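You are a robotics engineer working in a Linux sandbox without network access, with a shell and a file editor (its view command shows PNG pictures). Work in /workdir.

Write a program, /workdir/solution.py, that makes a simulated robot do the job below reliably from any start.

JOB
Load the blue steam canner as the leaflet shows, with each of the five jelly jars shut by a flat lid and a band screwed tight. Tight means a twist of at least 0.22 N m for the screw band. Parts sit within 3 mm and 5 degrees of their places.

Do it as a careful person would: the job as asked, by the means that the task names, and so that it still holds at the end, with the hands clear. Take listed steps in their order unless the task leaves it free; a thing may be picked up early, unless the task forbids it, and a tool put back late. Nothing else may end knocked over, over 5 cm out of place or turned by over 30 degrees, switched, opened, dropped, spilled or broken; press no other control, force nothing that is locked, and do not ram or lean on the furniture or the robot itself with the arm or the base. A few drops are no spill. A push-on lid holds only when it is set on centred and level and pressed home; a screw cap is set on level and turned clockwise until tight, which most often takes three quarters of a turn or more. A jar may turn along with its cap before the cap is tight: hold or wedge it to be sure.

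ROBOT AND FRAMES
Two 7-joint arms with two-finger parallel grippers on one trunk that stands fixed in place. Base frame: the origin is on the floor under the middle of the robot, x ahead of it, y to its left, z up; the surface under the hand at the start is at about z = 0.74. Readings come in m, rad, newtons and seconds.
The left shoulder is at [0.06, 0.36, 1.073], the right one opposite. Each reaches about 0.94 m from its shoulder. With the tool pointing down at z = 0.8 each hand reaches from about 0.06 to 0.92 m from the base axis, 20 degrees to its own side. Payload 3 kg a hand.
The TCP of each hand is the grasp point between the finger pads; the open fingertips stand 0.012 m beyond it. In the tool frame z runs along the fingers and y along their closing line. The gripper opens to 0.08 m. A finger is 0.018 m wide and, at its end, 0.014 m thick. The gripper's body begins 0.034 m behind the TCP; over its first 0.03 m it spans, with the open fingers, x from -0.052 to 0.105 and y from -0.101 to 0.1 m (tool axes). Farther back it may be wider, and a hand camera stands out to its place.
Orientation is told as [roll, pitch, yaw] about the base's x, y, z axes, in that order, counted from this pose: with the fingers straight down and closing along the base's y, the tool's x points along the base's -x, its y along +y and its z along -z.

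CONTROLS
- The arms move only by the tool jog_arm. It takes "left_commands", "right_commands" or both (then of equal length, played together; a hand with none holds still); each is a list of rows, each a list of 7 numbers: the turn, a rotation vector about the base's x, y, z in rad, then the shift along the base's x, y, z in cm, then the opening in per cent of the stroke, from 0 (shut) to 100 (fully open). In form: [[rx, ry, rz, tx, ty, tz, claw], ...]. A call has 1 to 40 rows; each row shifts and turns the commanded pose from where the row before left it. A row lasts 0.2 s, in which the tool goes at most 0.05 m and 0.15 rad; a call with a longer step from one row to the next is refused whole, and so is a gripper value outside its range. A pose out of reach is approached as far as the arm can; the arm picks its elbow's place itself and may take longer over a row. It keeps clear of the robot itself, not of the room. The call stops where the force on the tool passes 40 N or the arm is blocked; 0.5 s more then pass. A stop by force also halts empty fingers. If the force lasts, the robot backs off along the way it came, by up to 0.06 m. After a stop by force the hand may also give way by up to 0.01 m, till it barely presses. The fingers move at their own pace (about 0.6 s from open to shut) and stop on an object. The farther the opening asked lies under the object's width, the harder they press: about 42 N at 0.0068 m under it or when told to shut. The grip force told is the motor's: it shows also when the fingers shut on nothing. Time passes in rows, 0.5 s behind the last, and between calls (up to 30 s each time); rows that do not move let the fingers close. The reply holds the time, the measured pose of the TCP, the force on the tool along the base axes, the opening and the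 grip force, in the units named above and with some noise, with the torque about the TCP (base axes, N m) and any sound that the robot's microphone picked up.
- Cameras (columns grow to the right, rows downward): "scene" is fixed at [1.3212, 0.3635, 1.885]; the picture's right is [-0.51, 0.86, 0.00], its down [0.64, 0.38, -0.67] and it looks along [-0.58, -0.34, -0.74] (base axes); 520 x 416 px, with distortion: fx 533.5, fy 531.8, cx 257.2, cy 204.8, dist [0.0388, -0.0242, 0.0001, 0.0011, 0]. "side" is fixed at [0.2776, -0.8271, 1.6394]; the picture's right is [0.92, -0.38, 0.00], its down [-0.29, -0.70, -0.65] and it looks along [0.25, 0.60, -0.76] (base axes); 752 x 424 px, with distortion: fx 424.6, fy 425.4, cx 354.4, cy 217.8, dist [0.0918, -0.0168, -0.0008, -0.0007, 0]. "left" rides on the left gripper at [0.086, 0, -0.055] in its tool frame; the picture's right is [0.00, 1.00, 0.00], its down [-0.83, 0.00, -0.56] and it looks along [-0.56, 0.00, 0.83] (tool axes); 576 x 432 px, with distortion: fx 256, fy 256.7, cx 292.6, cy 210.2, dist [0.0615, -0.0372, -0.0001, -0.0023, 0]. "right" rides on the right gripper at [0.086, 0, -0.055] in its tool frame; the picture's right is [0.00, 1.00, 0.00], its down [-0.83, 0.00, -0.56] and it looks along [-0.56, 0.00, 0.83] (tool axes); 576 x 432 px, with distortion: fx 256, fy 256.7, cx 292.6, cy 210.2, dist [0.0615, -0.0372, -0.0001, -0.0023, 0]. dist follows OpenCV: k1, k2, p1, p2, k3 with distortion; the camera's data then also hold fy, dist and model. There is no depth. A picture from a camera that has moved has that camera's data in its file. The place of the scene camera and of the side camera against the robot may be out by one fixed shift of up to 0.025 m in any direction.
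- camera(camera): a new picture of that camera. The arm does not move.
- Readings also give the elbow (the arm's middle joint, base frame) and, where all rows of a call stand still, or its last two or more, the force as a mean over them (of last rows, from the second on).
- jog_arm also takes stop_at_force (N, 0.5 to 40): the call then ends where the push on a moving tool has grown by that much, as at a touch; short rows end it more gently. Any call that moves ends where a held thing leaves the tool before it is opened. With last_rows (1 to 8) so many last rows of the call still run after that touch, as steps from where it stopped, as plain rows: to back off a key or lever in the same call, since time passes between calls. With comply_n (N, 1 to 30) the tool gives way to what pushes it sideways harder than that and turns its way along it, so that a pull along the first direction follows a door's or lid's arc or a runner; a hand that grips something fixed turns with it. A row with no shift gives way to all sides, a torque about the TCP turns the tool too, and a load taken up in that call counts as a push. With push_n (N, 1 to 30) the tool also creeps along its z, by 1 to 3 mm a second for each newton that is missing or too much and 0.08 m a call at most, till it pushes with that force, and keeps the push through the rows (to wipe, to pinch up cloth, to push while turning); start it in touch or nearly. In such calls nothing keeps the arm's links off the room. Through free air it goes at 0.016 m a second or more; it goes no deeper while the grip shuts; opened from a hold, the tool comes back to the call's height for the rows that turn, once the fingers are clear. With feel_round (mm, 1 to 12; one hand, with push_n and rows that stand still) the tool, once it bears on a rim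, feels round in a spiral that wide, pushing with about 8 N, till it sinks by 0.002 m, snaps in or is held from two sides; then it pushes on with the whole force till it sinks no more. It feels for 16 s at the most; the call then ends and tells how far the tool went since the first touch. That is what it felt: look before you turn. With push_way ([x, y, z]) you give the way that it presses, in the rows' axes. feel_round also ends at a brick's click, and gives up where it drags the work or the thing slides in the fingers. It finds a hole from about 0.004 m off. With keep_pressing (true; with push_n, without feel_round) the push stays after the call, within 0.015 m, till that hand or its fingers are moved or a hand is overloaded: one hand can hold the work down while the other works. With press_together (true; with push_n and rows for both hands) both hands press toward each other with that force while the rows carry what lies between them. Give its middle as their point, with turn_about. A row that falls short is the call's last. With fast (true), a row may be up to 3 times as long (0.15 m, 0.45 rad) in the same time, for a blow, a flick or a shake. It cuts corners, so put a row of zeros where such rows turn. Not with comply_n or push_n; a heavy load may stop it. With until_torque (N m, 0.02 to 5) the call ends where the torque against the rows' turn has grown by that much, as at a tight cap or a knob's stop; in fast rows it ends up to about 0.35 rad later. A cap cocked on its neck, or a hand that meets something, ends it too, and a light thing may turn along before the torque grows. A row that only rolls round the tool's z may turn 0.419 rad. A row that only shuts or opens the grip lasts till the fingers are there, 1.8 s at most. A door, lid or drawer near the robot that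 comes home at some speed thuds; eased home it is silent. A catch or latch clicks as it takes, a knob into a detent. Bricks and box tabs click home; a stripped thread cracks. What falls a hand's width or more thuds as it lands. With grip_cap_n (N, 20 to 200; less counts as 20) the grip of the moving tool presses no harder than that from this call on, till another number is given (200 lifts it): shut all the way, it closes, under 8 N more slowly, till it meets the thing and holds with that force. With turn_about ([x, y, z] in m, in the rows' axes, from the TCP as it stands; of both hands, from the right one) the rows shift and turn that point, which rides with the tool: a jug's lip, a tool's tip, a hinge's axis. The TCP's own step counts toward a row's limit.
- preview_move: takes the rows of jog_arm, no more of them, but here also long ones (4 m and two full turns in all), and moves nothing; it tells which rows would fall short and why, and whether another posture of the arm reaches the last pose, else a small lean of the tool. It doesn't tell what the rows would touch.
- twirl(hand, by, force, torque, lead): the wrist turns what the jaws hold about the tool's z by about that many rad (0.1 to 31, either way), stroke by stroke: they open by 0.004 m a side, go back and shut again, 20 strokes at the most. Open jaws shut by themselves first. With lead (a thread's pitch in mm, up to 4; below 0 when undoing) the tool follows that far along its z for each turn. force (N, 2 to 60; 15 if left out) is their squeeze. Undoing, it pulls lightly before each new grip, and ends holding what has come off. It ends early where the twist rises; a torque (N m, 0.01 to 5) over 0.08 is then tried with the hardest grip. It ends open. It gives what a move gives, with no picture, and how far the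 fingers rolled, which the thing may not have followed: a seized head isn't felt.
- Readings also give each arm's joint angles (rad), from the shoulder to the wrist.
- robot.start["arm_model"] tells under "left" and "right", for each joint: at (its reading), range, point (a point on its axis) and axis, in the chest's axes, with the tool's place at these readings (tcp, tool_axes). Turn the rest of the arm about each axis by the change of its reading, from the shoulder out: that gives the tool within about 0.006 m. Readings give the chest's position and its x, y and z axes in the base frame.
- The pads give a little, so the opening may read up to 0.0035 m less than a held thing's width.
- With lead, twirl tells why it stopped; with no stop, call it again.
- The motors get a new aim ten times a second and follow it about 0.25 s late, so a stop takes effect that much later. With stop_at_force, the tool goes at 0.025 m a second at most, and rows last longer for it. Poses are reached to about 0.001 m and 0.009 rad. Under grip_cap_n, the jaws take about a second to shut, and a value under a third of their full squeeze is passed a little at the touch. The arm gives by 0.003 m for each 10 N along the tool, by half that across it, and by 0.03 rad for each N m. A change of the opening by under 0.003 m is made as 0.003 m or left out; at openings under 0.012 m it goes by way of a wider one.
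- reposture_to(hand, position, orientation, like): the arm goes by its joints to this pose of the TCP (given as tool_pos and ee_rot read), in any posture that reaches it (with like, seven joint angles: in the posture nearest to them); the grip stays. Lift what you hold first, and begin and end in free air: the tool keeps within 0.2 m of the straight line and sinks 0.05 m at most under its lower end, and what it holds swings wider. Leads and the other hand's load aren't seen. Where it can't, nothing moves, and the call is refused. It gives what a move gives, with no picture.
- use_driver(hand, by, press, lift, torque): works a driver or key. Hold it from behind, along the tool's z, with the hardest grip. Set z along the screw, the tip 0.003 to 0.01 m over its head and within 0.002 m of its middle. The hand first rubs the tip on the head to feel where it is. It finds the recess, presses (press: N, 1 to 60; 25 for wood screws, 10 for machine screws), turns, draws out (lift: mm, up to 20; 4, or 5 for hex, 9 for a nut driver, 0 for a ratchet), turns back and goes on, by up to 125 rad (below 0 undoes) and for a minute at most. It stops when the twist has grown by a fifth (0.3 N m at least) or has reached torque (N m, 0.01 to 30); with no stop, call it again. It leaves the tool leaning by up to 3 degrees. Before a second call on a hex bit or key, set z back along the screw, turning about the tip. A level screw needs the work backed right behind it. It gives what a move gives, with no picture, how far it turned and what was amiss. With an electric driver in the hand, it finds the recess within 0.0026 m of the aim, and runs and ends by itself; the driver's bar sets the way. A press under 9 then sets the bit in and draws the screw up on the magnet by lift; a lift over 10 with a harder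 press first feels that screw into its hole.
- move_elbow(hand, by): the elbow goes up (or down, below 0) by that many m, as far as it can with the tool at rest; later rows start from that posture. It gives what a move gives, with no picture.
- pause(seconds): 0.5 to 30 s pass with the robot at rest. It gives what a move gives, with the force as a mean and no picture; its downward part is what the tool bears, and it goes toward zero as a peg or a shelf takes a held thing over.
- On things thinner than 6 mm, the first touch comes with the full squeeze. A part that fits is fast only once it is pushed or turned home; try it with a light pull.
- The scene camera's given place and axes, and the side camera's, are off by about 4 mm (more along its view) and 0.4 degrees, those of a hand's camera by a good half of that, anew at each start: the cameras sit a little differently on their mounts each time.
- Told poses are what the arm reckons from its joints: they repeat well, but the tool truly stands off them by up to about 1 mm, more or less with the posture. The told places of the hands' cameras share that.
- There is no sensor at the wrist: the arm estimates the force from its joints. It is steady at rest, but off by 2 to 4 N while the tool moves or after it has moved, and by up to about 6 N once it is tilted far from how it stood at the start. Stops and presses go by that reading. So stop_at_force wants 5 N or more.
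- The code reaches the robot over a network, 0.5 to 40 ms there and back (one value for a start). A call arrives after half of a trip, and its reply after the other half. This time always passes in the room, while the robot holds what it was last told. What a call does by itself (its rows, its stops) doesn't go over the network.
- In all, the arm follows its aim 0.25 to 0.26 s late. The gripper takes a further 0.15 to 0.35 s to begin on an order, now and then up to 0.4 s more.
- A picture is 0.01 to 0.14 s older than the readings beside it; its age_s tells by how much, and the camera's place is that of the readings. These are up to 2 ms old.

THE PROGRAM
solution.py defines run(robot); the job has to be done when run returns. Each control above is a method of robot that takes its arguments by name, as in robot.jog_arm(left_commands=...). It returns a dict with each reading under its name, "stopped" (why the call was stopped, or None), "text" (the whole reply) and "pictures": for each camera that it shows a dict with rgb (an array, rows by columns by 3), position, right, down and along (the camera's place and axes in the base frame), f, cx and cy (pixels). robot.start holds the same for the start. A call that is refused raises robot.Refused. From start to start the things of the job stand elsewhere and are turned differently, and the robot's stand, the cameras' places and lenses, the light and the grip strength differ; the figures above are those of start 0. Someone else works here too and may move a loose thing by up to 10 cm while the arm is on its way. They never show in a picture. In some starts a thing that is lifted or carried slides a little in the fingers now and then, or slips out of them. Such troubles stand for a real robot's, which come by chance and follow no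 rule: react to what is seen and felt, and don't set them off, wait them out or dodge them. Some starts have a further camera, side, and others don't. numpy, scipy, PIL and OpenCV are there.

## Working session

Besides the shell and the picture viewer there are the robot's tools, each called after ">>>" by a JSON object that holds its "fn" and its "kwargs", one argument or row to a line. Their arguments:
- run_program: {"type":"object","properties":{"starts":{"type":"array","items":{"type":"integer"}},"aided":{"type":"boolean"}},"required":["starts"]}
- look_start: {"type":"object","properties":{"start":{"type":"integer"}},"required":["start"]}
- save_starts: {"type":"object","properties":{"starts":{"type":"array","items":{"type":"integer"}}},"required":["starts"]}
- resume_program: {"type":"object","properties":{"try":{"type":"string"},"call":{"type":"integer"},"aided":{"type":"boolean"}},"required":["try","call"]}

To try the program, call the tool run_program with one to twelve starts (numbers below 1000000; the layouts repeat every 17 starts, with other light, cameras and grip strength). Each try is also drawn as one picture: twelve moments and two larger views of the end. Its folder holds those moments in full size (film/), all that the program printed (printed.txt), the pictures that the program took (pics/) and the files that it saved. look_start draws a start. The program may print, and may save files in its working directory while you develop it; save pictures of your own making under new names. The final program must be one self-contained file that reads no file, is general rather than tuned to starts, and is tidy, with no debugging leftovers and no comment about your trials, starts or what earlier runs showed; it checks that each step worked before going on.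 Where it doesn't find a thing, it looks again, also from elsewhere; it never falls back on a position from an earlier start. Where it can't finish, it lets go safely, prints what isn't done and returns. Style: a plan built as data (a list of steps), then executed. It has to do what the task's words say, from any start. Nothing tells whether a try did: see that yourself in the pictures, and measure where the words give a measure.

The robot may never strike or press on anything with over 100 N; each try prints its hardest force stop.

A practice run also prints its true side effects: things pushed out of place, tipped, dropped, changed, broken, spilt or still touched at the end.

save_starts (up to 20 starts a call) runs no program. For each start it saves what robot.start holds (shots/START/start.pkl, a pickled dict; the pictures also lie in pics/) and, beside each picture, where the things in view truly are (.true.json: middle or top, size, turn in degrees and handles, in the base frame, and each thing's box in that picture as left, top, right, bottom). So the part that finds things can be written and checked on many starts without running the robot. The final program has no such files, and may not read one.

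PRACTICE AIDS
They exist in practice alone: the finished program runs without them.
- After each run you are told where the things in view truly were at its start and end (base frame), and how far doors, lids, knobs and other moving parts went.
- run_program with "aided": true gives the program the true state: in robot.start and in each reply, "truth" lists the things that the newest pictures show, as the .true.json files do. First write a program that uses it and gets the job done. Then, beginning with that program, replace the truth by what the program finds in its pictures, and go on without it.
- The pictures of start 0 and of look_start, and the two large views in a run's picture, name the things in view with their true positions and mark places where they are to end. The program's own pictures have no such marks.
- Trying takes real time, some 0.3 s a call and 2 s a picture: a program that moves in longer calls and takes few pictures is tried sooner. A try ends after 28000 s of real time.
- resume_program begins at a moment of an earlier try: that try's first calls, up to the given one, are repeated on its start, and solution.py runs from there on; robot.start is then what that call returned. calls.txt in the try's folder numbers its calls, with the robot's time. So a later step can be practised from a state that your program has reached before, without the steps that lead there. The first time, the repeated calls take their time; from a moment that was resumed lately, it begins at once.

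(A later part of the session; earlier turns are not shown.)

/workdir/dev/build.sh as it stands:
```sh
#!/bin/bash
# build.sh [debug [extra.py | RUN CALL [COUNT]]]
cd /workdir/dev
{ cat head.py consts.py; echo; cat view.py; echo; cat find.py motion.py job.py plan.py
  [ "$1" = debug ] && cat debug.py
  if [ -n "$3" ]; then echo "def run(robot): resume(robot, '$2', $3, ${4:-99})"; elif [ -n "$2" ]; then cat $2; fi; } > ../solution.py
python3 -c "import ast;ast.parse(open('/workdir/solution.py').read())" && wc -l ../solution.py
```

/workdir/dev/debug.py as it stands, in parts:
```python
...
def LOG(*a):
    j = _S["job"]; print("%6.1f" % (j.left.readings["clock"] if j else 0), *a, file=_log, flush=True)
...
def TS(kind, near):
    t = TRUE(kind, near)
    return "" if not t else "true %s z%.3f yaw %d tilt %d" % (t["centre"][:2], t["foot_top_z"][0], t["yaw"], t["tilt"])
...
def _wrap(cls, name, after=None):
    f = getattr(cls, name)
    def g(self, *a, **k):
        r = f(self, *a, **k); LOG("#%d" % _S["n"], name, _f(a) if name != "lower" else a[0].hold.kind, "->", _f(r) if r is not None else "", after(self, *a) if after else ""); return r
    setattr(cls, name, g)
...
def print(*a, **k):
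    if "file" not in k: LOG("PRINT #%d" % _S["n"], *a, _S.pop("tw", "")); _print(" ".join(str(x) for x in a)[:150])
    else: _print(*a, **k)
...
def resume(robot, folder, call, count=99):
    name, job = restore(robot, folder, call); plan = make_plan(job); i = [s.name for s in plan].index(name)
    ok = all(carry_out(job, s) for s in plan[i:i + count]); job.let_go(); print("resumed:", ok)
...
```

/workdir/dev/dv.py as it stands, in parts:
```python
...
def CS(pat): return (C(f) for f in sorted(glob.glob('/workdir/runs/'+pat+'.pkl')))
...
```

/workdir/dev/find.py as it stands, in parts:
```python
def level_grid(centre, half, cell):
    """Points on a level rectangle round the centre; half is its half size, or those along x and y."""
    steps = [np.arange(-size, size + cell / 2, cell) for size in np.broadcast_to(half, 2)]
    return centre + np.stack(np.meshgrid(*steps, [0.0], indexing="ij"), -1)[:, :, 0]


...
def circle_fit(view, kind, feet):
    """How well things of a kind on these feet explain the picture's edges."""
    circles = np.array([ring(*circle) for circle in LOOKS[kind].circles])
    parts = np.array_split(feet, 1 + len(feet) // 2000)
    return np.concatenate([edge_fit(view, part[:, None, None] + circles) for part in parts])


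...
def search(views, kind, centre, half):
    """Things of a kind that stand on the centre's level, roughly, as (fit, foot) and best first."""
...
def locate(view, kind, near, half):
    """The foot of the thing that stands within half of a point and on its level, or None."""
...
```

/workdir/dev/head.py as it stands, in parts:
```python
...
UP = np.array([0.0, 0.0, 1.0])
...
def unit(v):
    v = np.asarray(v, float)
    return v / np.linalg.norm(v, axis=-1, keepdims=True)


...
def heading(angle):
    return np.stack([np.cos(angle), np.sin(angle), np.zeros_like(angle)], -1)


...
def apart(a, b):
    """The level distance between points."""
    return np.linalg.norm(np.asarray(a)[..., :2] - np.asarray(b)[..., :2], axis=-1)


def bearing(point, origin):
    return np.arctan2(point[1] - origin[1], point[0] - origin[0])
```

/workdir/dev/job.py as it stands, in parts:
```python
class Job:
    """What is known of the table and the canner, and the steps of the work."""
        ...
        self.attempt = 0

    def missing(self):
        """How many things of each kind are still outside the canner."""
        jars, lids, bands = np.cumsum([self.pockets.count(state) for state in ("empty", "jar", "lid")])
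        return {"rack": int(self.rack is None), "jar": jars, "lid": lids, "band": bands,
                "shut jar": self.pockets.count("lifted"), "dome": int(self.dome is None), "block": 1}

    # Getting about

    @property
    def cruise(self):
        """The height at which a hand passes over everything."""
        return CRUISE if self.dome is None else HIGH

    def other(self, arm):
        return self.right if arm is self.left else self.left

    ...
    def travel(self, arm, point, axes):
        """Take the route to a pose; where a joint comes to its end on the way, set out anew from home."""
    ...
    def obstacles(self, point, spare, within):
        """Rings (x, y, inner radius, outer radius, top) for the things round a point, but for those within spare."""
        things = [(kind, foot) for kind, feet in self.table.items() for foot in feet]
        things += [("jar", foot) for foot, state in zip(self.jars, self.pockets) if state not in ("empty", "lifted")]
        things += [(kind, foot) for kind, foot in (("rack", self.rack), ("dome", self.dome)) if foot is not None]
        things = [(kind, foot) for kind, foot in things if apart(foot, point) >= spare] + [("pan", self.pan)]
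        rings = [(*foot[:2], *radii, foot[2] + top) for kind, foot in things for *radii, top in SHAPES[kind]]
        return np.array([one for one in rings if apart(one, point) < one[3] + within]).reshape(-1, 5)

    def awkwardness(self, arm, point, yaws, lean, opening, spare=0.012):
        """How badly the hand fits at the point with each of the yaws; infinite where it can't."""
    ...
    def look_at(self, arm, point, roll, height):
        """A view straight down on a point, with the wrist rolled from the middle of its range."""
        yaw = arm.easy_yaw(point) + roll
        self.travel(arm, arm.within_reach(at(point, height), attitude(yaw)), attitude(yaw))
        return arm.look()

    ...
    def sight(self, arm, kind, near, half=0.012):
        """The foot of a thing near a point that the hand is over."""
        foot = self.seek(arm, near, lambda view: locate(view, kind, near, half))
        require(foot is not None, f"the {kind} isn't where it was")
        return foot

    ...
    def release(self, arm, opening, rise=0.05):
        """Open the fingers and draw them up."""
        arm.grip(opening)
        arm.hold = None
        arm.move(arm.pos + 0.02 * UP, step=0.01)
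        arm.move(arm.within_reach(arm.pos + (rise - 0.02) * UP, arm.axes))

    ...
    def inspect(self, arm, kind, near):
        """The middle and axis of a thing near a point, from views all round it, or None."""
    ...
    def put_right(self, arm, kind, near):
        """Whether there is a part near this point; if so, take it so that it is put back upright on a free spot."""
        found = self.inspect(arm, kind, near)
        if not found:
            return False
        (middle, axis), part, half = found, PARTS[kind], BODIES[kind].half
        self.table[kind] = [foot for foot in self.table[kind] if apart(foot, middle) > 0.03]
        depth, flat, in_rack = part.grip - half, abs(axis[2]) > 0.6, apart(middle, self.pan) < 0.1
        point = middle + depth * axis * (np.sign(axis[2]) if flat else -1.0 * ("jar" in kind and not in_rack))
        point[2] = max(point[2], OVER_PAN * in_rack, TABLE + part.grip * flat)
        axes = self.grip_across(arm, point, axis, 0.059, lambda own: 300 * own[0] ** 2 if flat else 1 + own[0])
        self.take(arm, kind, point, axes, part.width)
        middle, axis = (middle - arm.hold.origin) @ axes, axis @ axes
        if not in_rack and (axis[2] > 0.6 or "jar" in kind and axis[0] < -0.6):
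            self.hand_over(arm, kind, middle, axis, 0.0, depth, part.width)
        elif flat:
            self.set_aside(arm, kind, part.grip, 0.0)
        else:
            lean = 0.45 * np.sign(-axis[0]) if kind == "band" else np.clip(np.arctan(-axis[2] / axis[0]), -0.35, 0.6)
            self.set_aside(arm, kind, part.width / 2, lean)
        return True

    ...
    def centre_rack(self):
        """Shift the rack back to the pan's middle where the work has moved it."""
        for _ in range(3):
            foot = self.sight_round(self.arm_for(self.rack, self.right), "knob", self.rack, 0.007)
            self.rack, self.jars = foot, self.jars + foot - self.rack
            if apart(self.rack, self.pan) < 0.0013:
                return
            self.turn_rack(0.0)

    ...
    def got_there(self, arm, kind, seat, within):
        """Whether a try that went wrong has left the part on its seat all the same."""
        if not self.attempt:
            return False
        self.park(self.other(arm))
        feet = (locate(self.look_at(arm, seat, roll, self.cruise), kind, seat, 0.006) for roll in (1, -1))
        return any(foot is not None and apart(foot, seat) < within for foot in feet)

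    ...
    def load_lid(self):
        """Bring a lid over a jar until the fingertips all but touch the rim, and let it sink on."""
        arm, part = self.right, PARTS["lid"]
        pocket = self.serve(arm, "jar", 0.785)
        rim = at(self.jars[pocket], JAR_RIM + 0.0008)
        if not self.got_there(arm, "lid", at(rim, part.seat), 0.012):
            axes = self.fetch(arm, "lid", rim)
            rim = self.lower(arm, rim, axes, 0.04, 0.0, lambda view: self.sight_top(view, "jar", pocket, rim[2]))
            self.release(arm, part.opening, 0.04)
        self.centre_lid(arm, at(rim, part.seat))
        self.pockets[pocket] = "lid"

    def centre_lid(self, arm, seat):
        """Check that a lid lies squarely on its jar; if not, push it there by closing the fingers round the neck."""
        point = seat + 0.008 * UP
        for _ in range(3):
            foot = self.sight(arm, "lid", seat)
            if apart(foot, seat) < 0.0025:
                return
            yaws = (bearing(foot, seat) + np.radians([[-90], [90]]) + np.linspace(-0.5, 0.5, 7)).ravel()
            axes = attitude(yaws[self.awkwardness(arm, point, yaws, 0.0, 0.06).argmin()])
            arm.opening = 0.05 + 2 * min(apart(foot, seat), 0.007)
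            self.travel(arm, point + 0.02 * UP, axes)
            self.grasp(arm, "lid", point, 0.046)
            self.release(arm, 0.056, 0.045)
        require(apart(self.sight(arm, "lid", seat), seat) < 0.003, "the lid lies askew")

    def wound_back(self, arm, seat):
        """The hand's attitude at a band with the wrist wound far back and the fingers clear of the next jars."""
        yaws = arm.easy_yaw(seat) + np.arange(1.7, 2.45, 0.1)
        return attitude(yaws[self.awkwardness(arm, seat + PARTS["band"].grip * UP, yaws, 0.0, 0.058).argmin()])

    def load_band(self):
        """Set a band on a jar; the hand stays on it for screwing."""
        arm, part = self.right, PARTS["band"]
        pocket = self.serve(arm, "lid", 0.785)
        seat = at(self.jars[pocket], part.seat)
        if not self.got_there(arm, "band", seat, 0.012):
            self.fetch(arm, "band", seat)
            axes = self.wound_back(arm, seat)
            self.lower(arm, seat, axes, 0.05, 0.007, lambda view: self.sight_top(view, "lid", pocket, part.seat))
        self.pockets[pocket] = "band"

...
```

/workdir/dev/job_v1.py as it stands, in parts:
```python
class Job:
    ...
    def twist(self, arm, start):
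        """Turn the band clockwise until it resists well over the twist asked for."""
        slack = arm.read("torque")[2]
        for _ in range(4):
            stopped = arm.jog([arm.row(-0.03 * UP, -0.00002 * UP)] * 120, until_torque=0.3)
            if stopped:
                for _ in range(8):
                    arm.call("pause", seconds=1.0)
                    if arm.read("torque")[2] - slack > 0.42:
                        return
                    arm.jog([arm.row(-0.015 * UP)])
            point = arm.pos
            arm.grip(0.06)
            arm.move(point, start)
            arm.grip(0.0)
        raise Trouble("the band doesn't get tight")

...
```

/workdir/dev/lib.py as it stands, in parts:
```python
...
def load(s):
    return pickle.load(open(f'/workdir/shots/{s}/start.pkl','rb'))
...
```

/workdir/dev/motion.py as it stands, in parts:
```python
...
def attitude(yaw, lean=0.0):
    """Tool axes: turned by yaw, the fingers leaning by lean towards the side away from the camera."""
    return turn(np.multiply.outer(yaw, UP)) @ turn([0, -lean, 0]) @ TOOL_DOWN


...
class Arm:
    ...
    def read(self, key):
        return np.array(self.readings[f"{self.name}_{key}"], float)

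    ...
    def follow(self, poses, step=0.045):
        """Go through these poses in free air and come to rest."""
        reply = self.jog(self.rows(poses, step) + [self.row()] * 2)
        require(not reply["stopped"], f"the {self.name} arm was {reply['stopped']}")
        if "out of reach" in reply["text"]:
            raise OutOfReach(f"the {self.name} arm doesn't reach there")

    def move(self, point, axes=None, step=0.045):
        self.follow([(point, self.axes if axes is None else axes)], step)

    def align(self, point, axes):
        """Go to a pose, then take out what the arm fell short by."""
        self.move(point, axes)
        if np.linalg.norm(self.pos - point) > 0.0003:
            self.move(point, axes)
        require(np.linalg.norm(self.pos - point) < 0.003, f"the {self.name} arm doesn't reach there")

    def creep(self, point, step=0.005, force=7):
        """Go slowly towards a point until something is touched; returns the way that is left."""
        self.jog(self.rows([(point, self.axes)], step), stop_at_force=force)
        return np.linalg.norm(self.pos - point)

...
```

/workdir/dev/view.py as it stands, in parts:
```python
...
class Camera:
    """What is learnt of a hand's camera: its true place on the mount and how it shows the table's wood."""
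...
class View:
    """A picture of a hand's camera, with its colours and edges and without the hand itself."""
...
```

View /workdir/v/a.png

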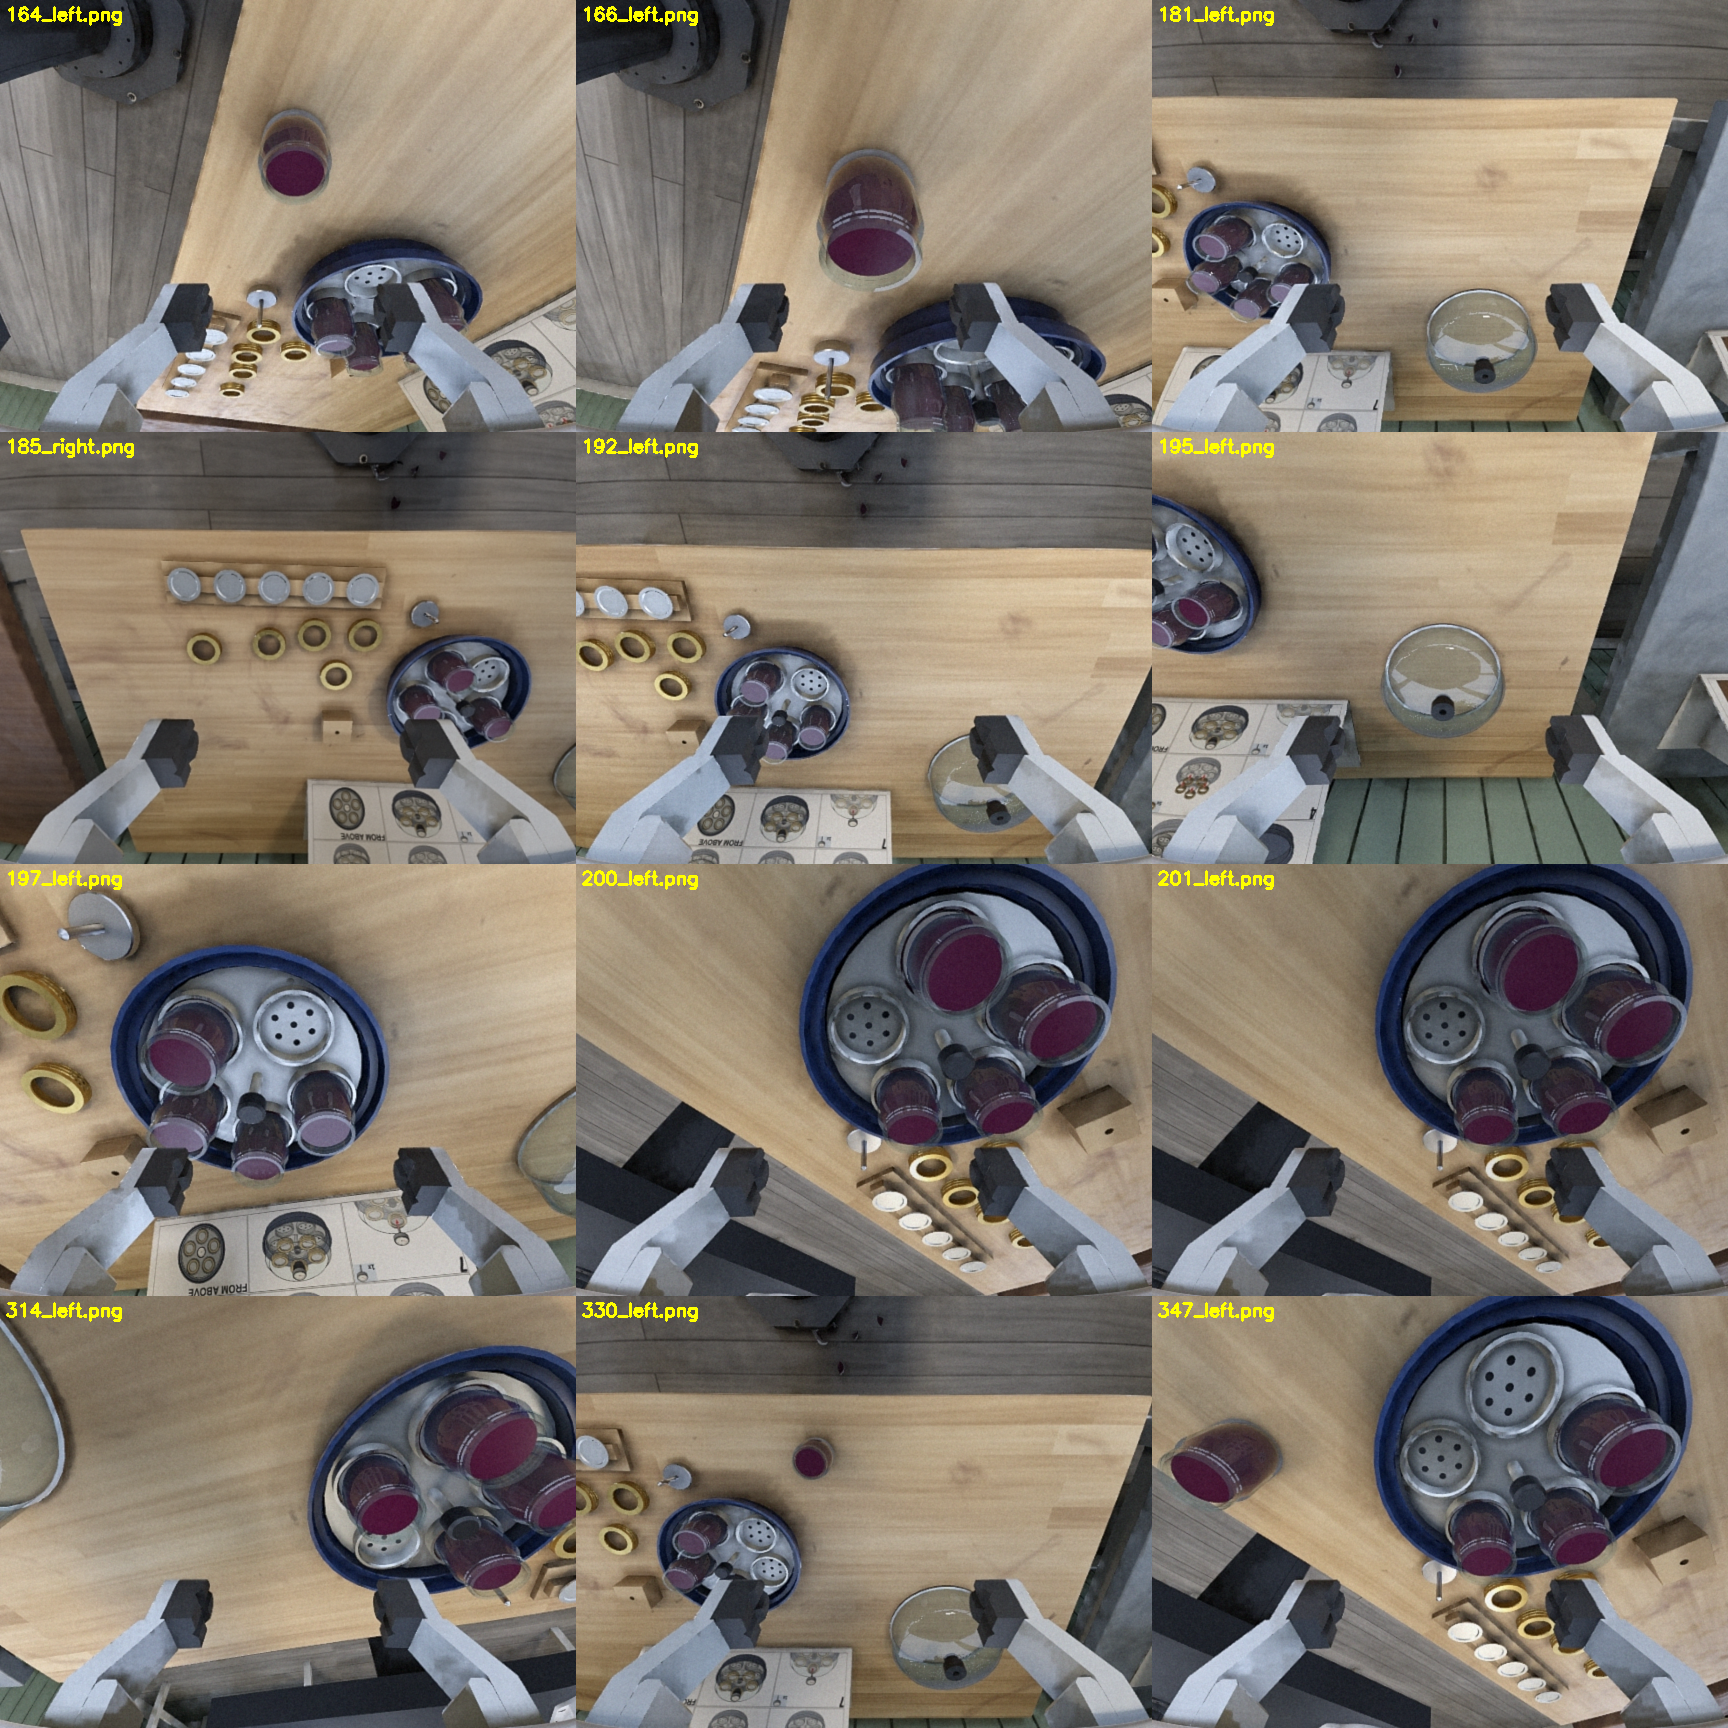

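```bash
cd /workdir/dev; cp job.py job_v10.py; cat ed.py; python3 - <<'E'
s=open('job.py').read()
def sub(a,b):
    global s
    assert s.count(a)==1,a
    s=s.replace(a,b)
sub('''        found = self.inspect(arm, kind, near)
        if not found:
            return False
        (middle, axis), part, half''','''        found = self.inspect(arm, kind, near)
        if not found or any(apart(found[0], foot) < 0.018 for foot in self.seated()):
            return False
        (middle, axis), part, half''')
sub('''        things += [("jar", foot) for foot, state in zip(self.jars, self.pockets) if state not in ("empty", "lifted")]
''','''        things += [("jar", foot) for foot in self.seated()]
''')
sub('''    # Getting about
''','''    def seated(self):
        """The feet of the jars that stand in the rack."""
        return [foot for foot, state in zip(self.jars, self.pockets) if state not in ("empty", "lifted")]

    # Getting about
''')
sub('''        feet = (locate(self.look_at(arm, seat, roll, self.cruise), kind, seat, 0.006) for roll in (1, -1))
''','''        half = max(0.006, within)
        feet = (locate(self.look_at(arm, seat, roll, self.cruise), kind, seat, half) for roll in (1, -1))
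''')
sub('''JAR_RIM + 0.0008)
        if not self.got_there(arm, "lid", at(rim, part.seat), 0.012):''','''JAR_RIM + 0.0002)
        if not self.got_there(arm, "lid", at(rim, part.seat), 0.028):''')
sub('''        for _ in range(3):
            foot = self.sight(arm, "lid", seat)
            if apart(foot, seat) < 0.0025:
                return
            yaws''','''        for _ in range(4):
            foot = self.sight(arm, "lid", seat, 0.026)
            if apart(foot, seat) < 0.0025:
                return
            if apart(foot, seat) > 0.011:
                self.sweep_lid(arm, foot, seat)
                continue
            yaws''')
sub('''    def wound_back(self''','''    def sweep_lid(self, arm, foot, seat):
        """Straddle a lid that lies far out on its jar, feel for the rim and slide the lid in just above it."""
        point, yaws = at(foot, JAR_RIM + FINGERTIP), bearing(foot, seat) + np.radians([-90, 90])
        axes = attitude(yaws[self.awkwardness(arm, point + 0.003 * UP, yaws, 0.0, 0.056).argmin()])
        arm.opening = 0.056
        self.travel(arm, point + 0.015 * UP, axes)
        arm.align(point + 0.006 * UP, axes)
        arm.creep(point - 0.0015 * UP, step=0.0004, force=5)
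        level = max(arm.pos[2], point[2] - 0.0005) + 0.0005
        arm.follow([(at(foot, level), axes), (at(seat + 0.003 * unit(seat - foot), level), axes)], step=0.002)
        self.release(arm, 0.056, 0.04)

    def wound_back(self''')
open('job.py','w').write(s)
E
ls ../runs/051_start204 | head -5; ls ../runs/051_start204 | grep -c pkl;  ls ../runs/051_start204 | grep -i lid | head
```

```text
def sub(f, a, b):
    f='/workdir/dev/'+f; s=open(f).read(); assert s.count(a)==1,(f,a,s.count(a)); open(f,'w').write(s.replace(a,b))
def cut(f, a, b, new=''):
    f='/workdir/dev/'+f; s=open(f).read(); i=s.index(a); j=s.index(b,i) if b else len(s); open(f,'w').write(s[:i]+new+s[j:])
c0003_find-the_survey.pkl
c0006_find-the_survey.pkl
c0008_find-the_survey.pkl
c0010_find-the_survey.pkl
c0013_find-the_survey.pkl
151
c0159_lid-1-on_approach.pkl
c0161_lid-1-on_approach.pkl
c0169_lid-1-on_lower.pkl
c0176_lid-1-on_check.pkl
c0178_lid-2-on_approach.pkl
c0180_lid-2-on_approach.pkl
c0189_lid-2-on_lower.pkl
c0196_lid-2-on_check.pkl
c0198_lid-3-on_approach.pkl
c0200_lid-3-on_approach.pkl
```

```bash
cd /workdir; cat > dev/t41.py <<'E'
from dv import *
import json
fp=0;n=0;best=[]
for p,v in CS('051_start2*/c*_jar-?-in_check'):
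    near=at(v.tcp,0.8115); f=locate(v,'lid',near,0.028); n+=1
    feet=level_grid(near,0.028,0.001).reshape(-1,3); best.append(circle_fit(v,'lid',feet).max())
    if f is not None: fp+=1; print('FP',p['name'],(f-near)*1e3,circle_fit(v,'lid',f[None]))
print(n,fp,np.sort(best)[-8:].round(2))
bad=0;n=0
for p,v in CS('051_start2*/c*_lid-?-on_check'):
    near=at(v.tcp,0.8115); a=locate(v,'lid',near,0.012); b=locate(v,'lid',near,0.026); n+=1
    if a is None or b is None or apart(a,b)>5e-4: bad+=1; print(p['name'],a,b)
print(n,bad)
cam=Camera()
for k in ('008','229','231','233','258','260'):
    pic=json.load(open(f'/workdir/runs/052_start310/pics/{k}_right.json')); pic['rgb']=cv2.imread(f'/workdir/runs/052_start310/pics/{k}_right.png')[...,::-1].copy()
    r,d,a=(np.array(pic[q]) for q in ('right','down','along')); x=-.83*d-.56*a; z=-.56*d+.83*a; tool=np.c_[x,r,z]; tcp=pic['position']-tool@[.086,0,-.055]
    v=View(pic,cam,tcp,tool,.058 if k<'240' else .08); f=locate(v,'lid',np.array([.683,.063,.8115]),.026); print(k,f,f is not None and circle_fit(v,'lid',f[None]))
E
cd dev && python3 t41.py
```

```text
FP 051_205/c0091_jar-1-in_check [  5.1875 -10.4375   0.    ] [0.51813045]
FP 051_205/c0093_jar-1-in_check [-5.1875 24.      0.    ] [0.4115421]
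FP 051_205/c0094_jar-1-in_check [-5.3125 23.875   0.    ] [0.40243825]
FP 051_209/c0143_jar-4-in_check [-22.9375 -20.25     0.    ] [0.35544649]
FP 051_211/c0128_jar-3-in_check [-22.       5.1875   0.    ] [0.39447635]
FP 051_211/c0130_jar-3-in_check [15.75 21.75  0.  ] [0.30818611]
FP 051_211/c0131_jar-3-in_check [15.75 21.75  0.  ] [0.31056108]
FP 051_212/c0148_jar-4-in_check [-20.0625   7.75     0.    ] [0.35379588]
FP 051_212/c0150_jar-4-in_check [16.3125 14.5625  0.    ] [0.39086246]
FP 051_212/c0151_jar-4-in_check [16.25   14.6875  0.    ] [0.39110155]
FP 051_212/c0214_jar-4-in_check [-20.       7.6875   0.    ] [0.34461241]
FP 051_212/c0216_jar-4-in_check [15.8125 15.5     0.    ] [0.43683453]
FP 051_212/c0217_jar-4-in_check [15.8125 15.5     0.    ] [0.44197636]
FP 051_215/c0088_jar-1-in_check [-20.125    3.6875   0.    ] [0.5874057]
FP 051_215/c0090_jar-1-in_check [13.125  18.1875  0.    ] [0.37390527]
FP 051_215/c0091_jar-1-in_check [13.25 18.25  0.  ] [0.3661812]
FP 051_215/c0124_jar-1-in_check [-21.4375   3.75     0.    ] [0.56202301]
FP 051_215/c0126_jar-1-in_check [12.5625 16.375   0.    ] [0.41994961]
FP 051_215/c0127_jar-1-in_check [12.5625 16.375   0.    ] [0.41132257]
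FP 051_216/c0089_jar-2-in_check [27.875  -0.8125  0.    ] [0.37892902]
FP 051_216/c0103_jar-2-in_check [ 20.25  -20.125   0.   ] [0.3444943]
FP 051_218/c0130_jar-3-in_check [-20.9375   6.25     0.    ] [0.52720311]
FP 051_218/c0132_jar-3-in_check [16.1875 16.9375  0.    ] [0.3386964]
FP 051_218/c0133_jar-3-in_check [16.125  16.9375  0.    ] [0.32666603]
FP 051_218/c0181_jar-4-in_check [-2.1875 17.875   0.    ] [0.31400931]
92 25 [0.38 0.38 0.39 0.41 0.46 0.46 0.49 0.51]
051_205/c0308_lid-5-on_check None None
051_209/c0260_lid-4-on_check None None
051_209/c0273_lid-4-on_check None None
051_215/c0304_lid-4-on_check None None
051_215/c0318_lid-4-on_check None None
051_218/c0300_lid-4-on_check None None
051_218/c0314_lid-4-on_check None None
051_219/c0243_lid-4-on_check None None
051_219/c0257_lid-4-on_check None None
72 9
008 None False
229 [0.700875  0.0823125 0.8115   ] [0.35129906]
231 [0.693375  0.0799375 0.8115   ] [0.4345121]
233 [0.70175  0.076375 0.8115  ] [0.46648439]
258 [0.69525 0.08175 0.8115 ] [0.47091474]
260 [0.700875  0.0790625 0.8115   ] [0.49654131]
```

```bash
cd /workdir/dev; python3 - <<'E'
from ed import sub
sub('job.py','''yaws, 0.0, 0.056).argmin()])
        arm.opening = 0.056
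''','''yaws, 0.0, 0.06).argmin()])
        arm.opening = 0.06
''')
sub('job.py','seat + 0.003 * unit(seat - foot)','seat + 0.005 * unit(seat - foot)')
sub('job.py','self.release(arm, 0.056, 0.04)','self.release(arm, 0.06, 0.04)')
E
cat > t41.py <<'E'
from dv import *
for pat,kind,z,half in (('lid-?-on_lower','lid',.8115,.028),('jar-5-in_check','lid',.8115,.028),('lid-?-on_check','band',.8076,.012)):
  n=0;best=[]
  for p,v in CS('0[45][51]_start*/c*_'+pat):
    near=at(v.tcp,z); f=locate(v,kind,near,half); n+=1
    best.append(circle_fit(v,kind,level_grid(near,half,0.001).reshape(-1,3)).max())
    if f is not None: print('FP',p['name'],((f-near)*1e3).round(),circle_fit(v,kind,f[None]).round(2))
  print(pat,n,np.sort(best)[-8:].round(2))
E
python3 t41.py
```

```text
lid-?-on_lower 120 [0.31 0.31 0.32 0.32 0.32 0.32 0.33 0.35]
jar-5-in_check 27 [0.27 0.27 0.3  0.3  0.31 0.32 0.32 0.32]
FP 051_219/c0278_lid-4-on_check [ 1. -9.  0.] [0.28]
lid-?-on_check 161 [0.27 0.28 0.28 0.28 0.28 0.28 0.29 0.29]
```

```bash
cd /workdir/dev; python3 - <<'E'
from ed import sub
sub('job.py','self.got_there(arm, "band", seat, 0.012)','self.got_there(arm, "band", seat, 0.007)')
E
grep STEP ../runs/051_start204/log.txt | sed -n 9,16p; cat > x12.py <<'E'

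_rel = Job.release
_offs = [(0.020, 0.0), (0.013, 2.2), (0.017, -2.2), (0.019, 2.2), (0.015, 3.14)]
def __rel(job, arm, opening, rise=0.05):
    if arm.hold and arm.hold.kind == "lid" and _offs:
        d, a = _offs.pop(0); p = arm.pos
        arm.move(p + 0.003 * UP); arm.move(p + 0.003 * UP + d * heading(bearing(p, job.rack) + a)); arm.creep(arm.pos - 0.003 * UP, step=0.001)
        LOG("OFFSET", d, a)
    _rel(job, arm, opening, rise)
Job.release = __rel
_wrap(Job, "sweep_lid", lambda j, a, f, s: "%s | %s" % (TS("lid", s), TS("jar", s)))
def run(robot): resume(robot, '051_start204', CALL, 5)
E
c=$(grep "STEP.*lid 1" ../runs/051_start204/log.txt | sed 's/.*#\([0-9]*\).*/\1/'); sed -i "s/CALL/$c/" x12.py; ./build.sh debug x12.py; echo $c
```

```text
 245.2 STEP #135 jar 5 into the rack
 272.6 STEP #155 lid 1 on its jar
 307.6 STEP #176 lid 2 on its jar
 333.9 STEP #196 lid 3 on its jar
 362.2 STEP #217 lid 4 on its jar
 390.6 STEP #238 lid 5 on its jar
 417.9 STEP #259 band 1 on its jar
 443.0 STEP #274 band 1 screwed down
1625 ../solution.py
155
```

>>> {"fn": "resume_program", "kwargs": {
  "try": "051_start204",
  "call": 155,
  "aided": true
}}

```text
start 204: the program ran to its end; ended at 618 s after 219 calls; force stops 0; side effects: none; picture: runs/061_start204/film.png
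truly, at the start (base frame, m): canner pan middle [0.608, -0.138, 0.759], turned -89.0 degrees; jar rack middle [0.646, -0.521, 0.771], turned -168.0 degrees; small jelly jar middle [0.412, 0.363, 0.769], turned -88.0 degrees; flat sealing lid middle [0.407, -0.259, 0.76], turned -93.0 degrees; small jelly jar middle [0.399, 0.278, 0.769], turned -5.0 degrees; flat sealing lid middle [0.404, -0.322, 0.76], turned -93.0 degrees; small jelly jar middle [0.462, 0.051, 0.769], turned -67.0 degrees; flat sealing lid middle [0.401, -0.385, 0.76], turned -93.0 degrees; small jelly jar middle [0.422, -0.073, 0.769], turned -3.0 degrees; flat sealing lid middle [0.399, -0.448, 0.76], turned -93.0 degrees; small jelly jar middle [0.538, 0.025, 0.769], turned -93.0 degrees; flat sealing lid middle [0.396, -0.511, 0.76], turned -93.0 degrees; glass canner dome middle [0.65, 0.179, 0.787], turned 5.0 degrees; dial thermometer middle [0.662, -0.328, 0.763], turned 0.0 degrees; screw band middle [0.496, -0.287, 0.746], turned -86.0 degrees; screw band middle [0.502, -0.366, 0.746], turned -88.0 degrees
truly, at the end (base frame, m): canner pan middle [0.609, -0.138, 0.759], turned -89.0 degrees; jar rack middle [0.608, -0.138, 0.775], turned -131.0 degrees; small jelly jar middle [0.622, -0.197, 0.784], turned -128.0 degrees; flat sealing lid middle [0.632, -0.083, 0.813], turned -86.0 degrees; small jelly jar middle [0.556, -0.168, 0.784], turned -97.0 degrees; flat sealing lid middle [0.556, -0.168, 0.813], turned -156.0 degrees; small jelly jar middle [0.563, -0.098, 0.784], turned -25.0 degrees; flat sealing lid middle [0.622, -0.197, 0.813], turned -84.0 degrees; small jelly jar middle [0.667, -0.143, 0.784], turned -79.0 degrees; flat sealing lid middle [0.563, -0.098, 0.813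], turned -45.0 degrees; small jelly jar middle [0.632, -0.083, 0.784], turned -124.0 degrees; flat sealing lid middle [0.668, -0.145, 0.814], turned -106.0 degrees; glass canner dome middle [0.65, 0.179, 0.787], turned 5.0 degrees; dial thermometer middle [0.662, -0.328, 0.763], turned 0.0 degrees; screw band middle [0.496, -0.287, 0.746], turned -86.0 degrees; screw band middle [0.502, -0.366, 0.746], turned -88.0 degrees
resumed: True
```

```bash
cd /workdir/runs; d=$(ls -d 0*_start204 | tail -1); echo $d; grep -E "OFFSET|sweep|centre_lid|PRINT|touch|stopped|SOUND|lower lid" $d/log.txt | sed -e 's/stopped in row \([0-9]*\).*/touch\1/' -e 's/  */ /g' | cut -c1-230; grep -A1 OFFSET $d/log.txt | grep locate
```

```text
061_start204
 306.4 #174 lower lid -> [ 0.6668 -0.1442 0.8132] at [ 0.6663 -0.1447 0.8254] left 8.1 true [0.667, -0.145] z0.821 yaw -111 tilt 0
 310.0 OFFSET 0.02 0.0
 323.7 #185 right jog_arm {'stop_at_force': 5} [ 0.6858 -0.1458 0.8249] yaw 1.46 F [-2. -3.3 0. ] T [ 0.35 -0.14 0.26] w 0.0584 touch20
 330.6 #189 sweep_lid [right [ 0.6856 -0.1463 0.8115] [ 0.6668 -0.1442 0.8115]] -> true [0.668, -0.145] z0.811 yaw -106 tilt 3 | true [0.667, -0.143] z0.755 yaw -79 tilt 0
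 330.6 #190 centre_lid [right [ 0.6668 -0.1442 0.8115]] -> true [0.668, -0.145] z0.811 yaw -106 tilt 3 | true [0.667, -0.143] z0.755 yaw -79 tilt 0
 354.9 #207 lower lid -> [ 0.6315 -0.0837 0.8132] at [ 0.6306 -0.0837 0.8252] left 6.9 true [0.631, -0.084] z0.820 yaw -111 tilt 0
 358.5 OFFSET 0.013 2.2
 371.8 #218 right jog_arm {'stop_at_force': 5} [ 0.6187 -0.0851 0.8251] yaw 1.69 F [ 0.2 -3.4 1.1] T [0.48 0.04 0.04] w 0.0584 touch20
 378.3 #222 sweep_lid [right [ 0.6183 -0.0852 0.8115] [ 0.6315 -0.0837 0.8115]] -> true [0.629, -0.085] z0.810 yaw -110 tilt 4 | true [0.633, -0.083] z0.755 yaw -123 tilt 0
 402.8 #235 right jog_arm {'stop_at_force': 5} [ 0.6209 -0.0744 0.8251] yaw 0.83 F [-0.2 -1.7 -0.6] T [ 0.26 -0.1 0. ] w 0.0604 touch20
 409.3 #239 sweep_lid [right [ 0.6213 -0.0744 0.8115] [ 0.6315 -0.0837 0.8115]] -> true [0.628, -0.081] z0.809 yaw -86 tilt 5 | true [0.632, -0.083] z0.755 yaw -123 tilt 0
 422.1 #248 centre_lid [right [ 0.6315 -0.0837 0.8115]] -> true [0.632, -0.083] z0.811 yaw -86 tilt 0 | true [0.632, -0.083] z0.755 yaw -124 tilt 0
 446.5 #265 lower lid -> [ 0.6209 -0.1961 0.8132] at [ 0.6202 -0.196 0.8256] left 7.9 true [0.621, -0.197] z0.821 yaw -80 tilt 1
 450.1 OFFSET 0.017 -2.2
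 463.4 #276 right jog_arm {'stop_at_force': 5} [ 0.6036 -0.1897 0.8251] yaw 1.21 F [-0.3 -3.5 -1.1] T [ 0.61 -0.15 0.12] w 0.0584 touch19
 470.4 #280 sweep_lid [right [ 0.6039 -0.1897 0.8115] [ 0.6209 -0.1961 0.8115]] -> true [0.619, -0.198] z0.810 yaw -84 tilt 4 | true [0.622, -0.197] z0.755 yaw -128 tilt 0
 483.2 #289 centre_lid [right [ 0.6209 -0.1961 0.8115]] -> true [0.622, -0.197] z0.811 yaw -84 tilt 0 | true [0.622, -0.197] z0.755 yaw -128 tilt 0
 508.1 #306 lower lid -> [ 0.5631 -0.0995 0.8132] at [ 0.563 -0.0989 0.825 ] left 7.0 true [0.564, -0.099] z0.821 yaw -45 tilt 0
 511.7 OFFSET 0.019 2.2
 528.2 #317 right jog_arm {'stop_at_force': 5} [ 0.5601 -0.1168 0.8253] yaw -0.17 F [-2.2 -1.2 -1. ] T [ 0.35 0.06 -0.08] w 0.0584 touch20
 535.1 #321 sweep_lid [right [ 0.56 -0.1168 0.8115] [ 0.5631 -0.0995 0.8115]] -> true [0.565, -0.1] z0.811 yaw -43 tilt 3 | true [0.563, -0.098] z0.755 yaw -25 tilt 0
 548.8 #330 centre_lid [right [ 0.5631 -0.0995 0.8115]] -> true [0.563, -0.098] z0.811 yaw -44 tilt 0 | true [0.563, -0.098] z0.755 yaw -25 tilt 0
 572.1 #346 lower lid -> [ 0.5555 -0.1699 0.8132] at [ 0.5556 -0.1697 0.8251] left 7.1 true [0.555, -0.17] z0.820 yaw -152 tilt 1
 575.7 OFFSET 0.015 3.14
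 590.6 #357 right jog_arm {'stop_at_force': 5} [ 0.5687 -0.1612 0.825 ] yaw 2.14 F [-0.9 -3.2 -0.8] T [ 0.28 -0.08 0.07] w 0.0584 touch20
 597.4 #361 sweep_lid [right [ 0.5688 -0.1615 0.8115] [ 0.5555 -0.1699 0.8115]] -> true [0.559, -0.166] z0.810 yaw -153 tilt 4 | true [0.555, -0.169] z0.755 yaw -96 tilt 0
 608.6 #370 centre_lid [right [ 0.5555 -0.1699 0.8115]] -> true [0.556, -0.168] z0.811 yaw -156 tilt 0 | true [0.556, -0.168] z0.755 yaw -97 tilt 0
 617.6 PRINT #374 resumed: True 
 313.8 #181 locate lid [ 0.6856 -0.1463] moved [18.8 -2.1] fit 0.50 err [-0.4  0.7] z0.813 tilt 0
 362.1 #214 locate lid [ 0.6183 -0.0852] moved [-13.2  -1.6] fit 0.51 err [0.3 0.8] z0.813 tilt 0
 453.6 #272 locate lid [ 0.6039 -0.1897] moved [-17.1   6.4] fit 0.48 err [-1.1  1.3] z0.813 tilt 0
 515.5 #313 locate lid [ 0.56   -0.1168] moved [ -3.1 -17.3] fit 0.60 err [-2.   1.2] z0.813 tilt 0
 579.5 #353 locate lid [ 0.5688 -0.1615] moved [13.4  8.4] fit 0.55 err [0.8 0.5] z0.813 tilt 0
```

```bash
cd /workdir/runs; python3 - <<'E'
import glob,re,numpy as np
v=[]
for f in sorted(glob.glob('0[1-46]*/log.txt')):
    L=open(f).read().split('\n'); step=''
    for i,l in enumerate(L):
        if 'STEP' in l: step=l
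        g=re.search(r'locate lid .* moved \[\s*(\S+)\s+(\S+?)\s*\] fit (\S+) err .* z0\.8[01]\d tilt (\d+)',l)
        if g and ' lid ' in step: v.append((np.hypot(float(g[1]),float(g[2])),float(g[3]),int(g[4])))
v=np.array(v); s=v[(v[:,2]<2)&(v[:,0]<6)]; t=v[v[:,2]>=2]
print(len(s),np.sort(s[:,0])[-25:].round(1)); print(np.percentile(s[:,1],[0,5,25,50])); print(t[np.argsort(t[:,0])][:14].round(2).tolist())
E
```

```text
317 [1.1 1.1 1.1 1.1 1.2 1.2 1.2 1.3 1.3 1.3 1.3 1.3 1.4 1.4 1.5 1.6 1.6 1.8
 2.5 2.6 2.8 2.8 4.1 4.5 4.6]
[0.34 0.56 0.62 0.66]
[[1.24, 0.49, 3.0], [1.41, 0.57, 3.0], [1.51, 0.63, 180.0], [2.4, 0.47, 3.0], [2.5, 0.46, 3.0], [2.8, 0.57, 5.0], [2.86, 0.57, 5.0], [2.97, 0.44, 3.0], [3.22, 0.45, 5.0], [3.26, 0.54, 3.0], [3.38, 0.57, 4.0], [3.38, 0.47, 3.0], [3.4, 0.43, 4.0], [3.42, 0.48, 3.0]]
```

```bash
cd /workdir/dev; python3 - <<'E'
from ed import sub
sub('job.py','''            if apart(foot, seat) < 0.0025:
                return
            if apart(foot, seat) > 0.011:
                self.sweep_lid(arm, foot, seat)
                continue
''','''            if apart(foot, seat) < 0.0019:
                return
            if apart(foot, seat) > 0.011:
                self.sweep_lid(arm, foot, seat)
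                foot = seat + 0.005 * unit(foot - seat)
''')
E
sed -n '/def centre_lid/,/def wound_back/p' job.py; ./build.sh debug
```

```text
    def centre_lid(self, arm, seat):
        """Check that a lid lies squarely on its jar; if not, push it there by closing the fingers round the neck."""
        point = seat + 0.008 * UP
        for _ in range(4):
            foot = self.sight(arm, "lid", seat, 0.026)
            if apart(foot, seat) < 0.0019:
                return
            if apart(foot, seat) > 0.011:
                self.sweep_lid(arm, foot, seat)
                foot = seat + 0.005 * unit(foot - seat)
            yaws = (bearing(foot, seat) + np.radians([[-90], [90]]) + np.linspace(-0.5, 0.5, 7)).ravel()
            axes = attitude(yaws[self.awkwardness(arm, point, yaws, 0.0, 0.06).argmin()])
            arm.opening = 0.05 + 2 * min(apart(foot, seat), 0.007)
            self.travel(arm, point + 0.02 * UP, axes)
            self.grasp(arm, "lid", point, 0.046)
            self.release(arm, 0.056, 0.045)
        require(apart(self.sight(arm, "lid", seat), seat) < 0.003, "the lid lies askew")

    def sweep_lid(self, arm, foot, seat):
        """Straddle a lid that lies far out on its jar, feel for the rim and slide the lid in just above it."""
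        point, yaws = at(foot, JAR_RIM + FINGERTIP), bearing(foot, seat) + np.radians([-90, 90])
        axes = attitude(yaws[self.awkwardness(arm, point + 0.003 * UP, yaws, 0.0, 0.06).argmin()])
        arm.opening = 0.06
        self.travel(arm, point + 0.015 * UP, axes)
        arm.align(point + 0.006 * UP, axes)
        arm.creep(point - 0.0015 * UP, step=0.0004, force=5)
        level = max(arm.pos[2], point[2] - 0.0005) + 0.0005
        arm.follow([(at(foot, level), axes), (at(seat + 0.005 * unit(seat - foot), level), axes)], step=0.002)
        self.release(arm, 0.06, 0.04)

    def wound_back(self, arm, seat):
1613 ../solution.py
```

```bash
cd /workdir/dev; ./build.sh; awk 'length>120' ../solution.py | wc -l; cp ../solution.py final_v2.py; md5sum ../solution.py
```

```text
1495 ../solution.py
0
749a2666b227fb61450fb08001d4c835  ../solution.py
```

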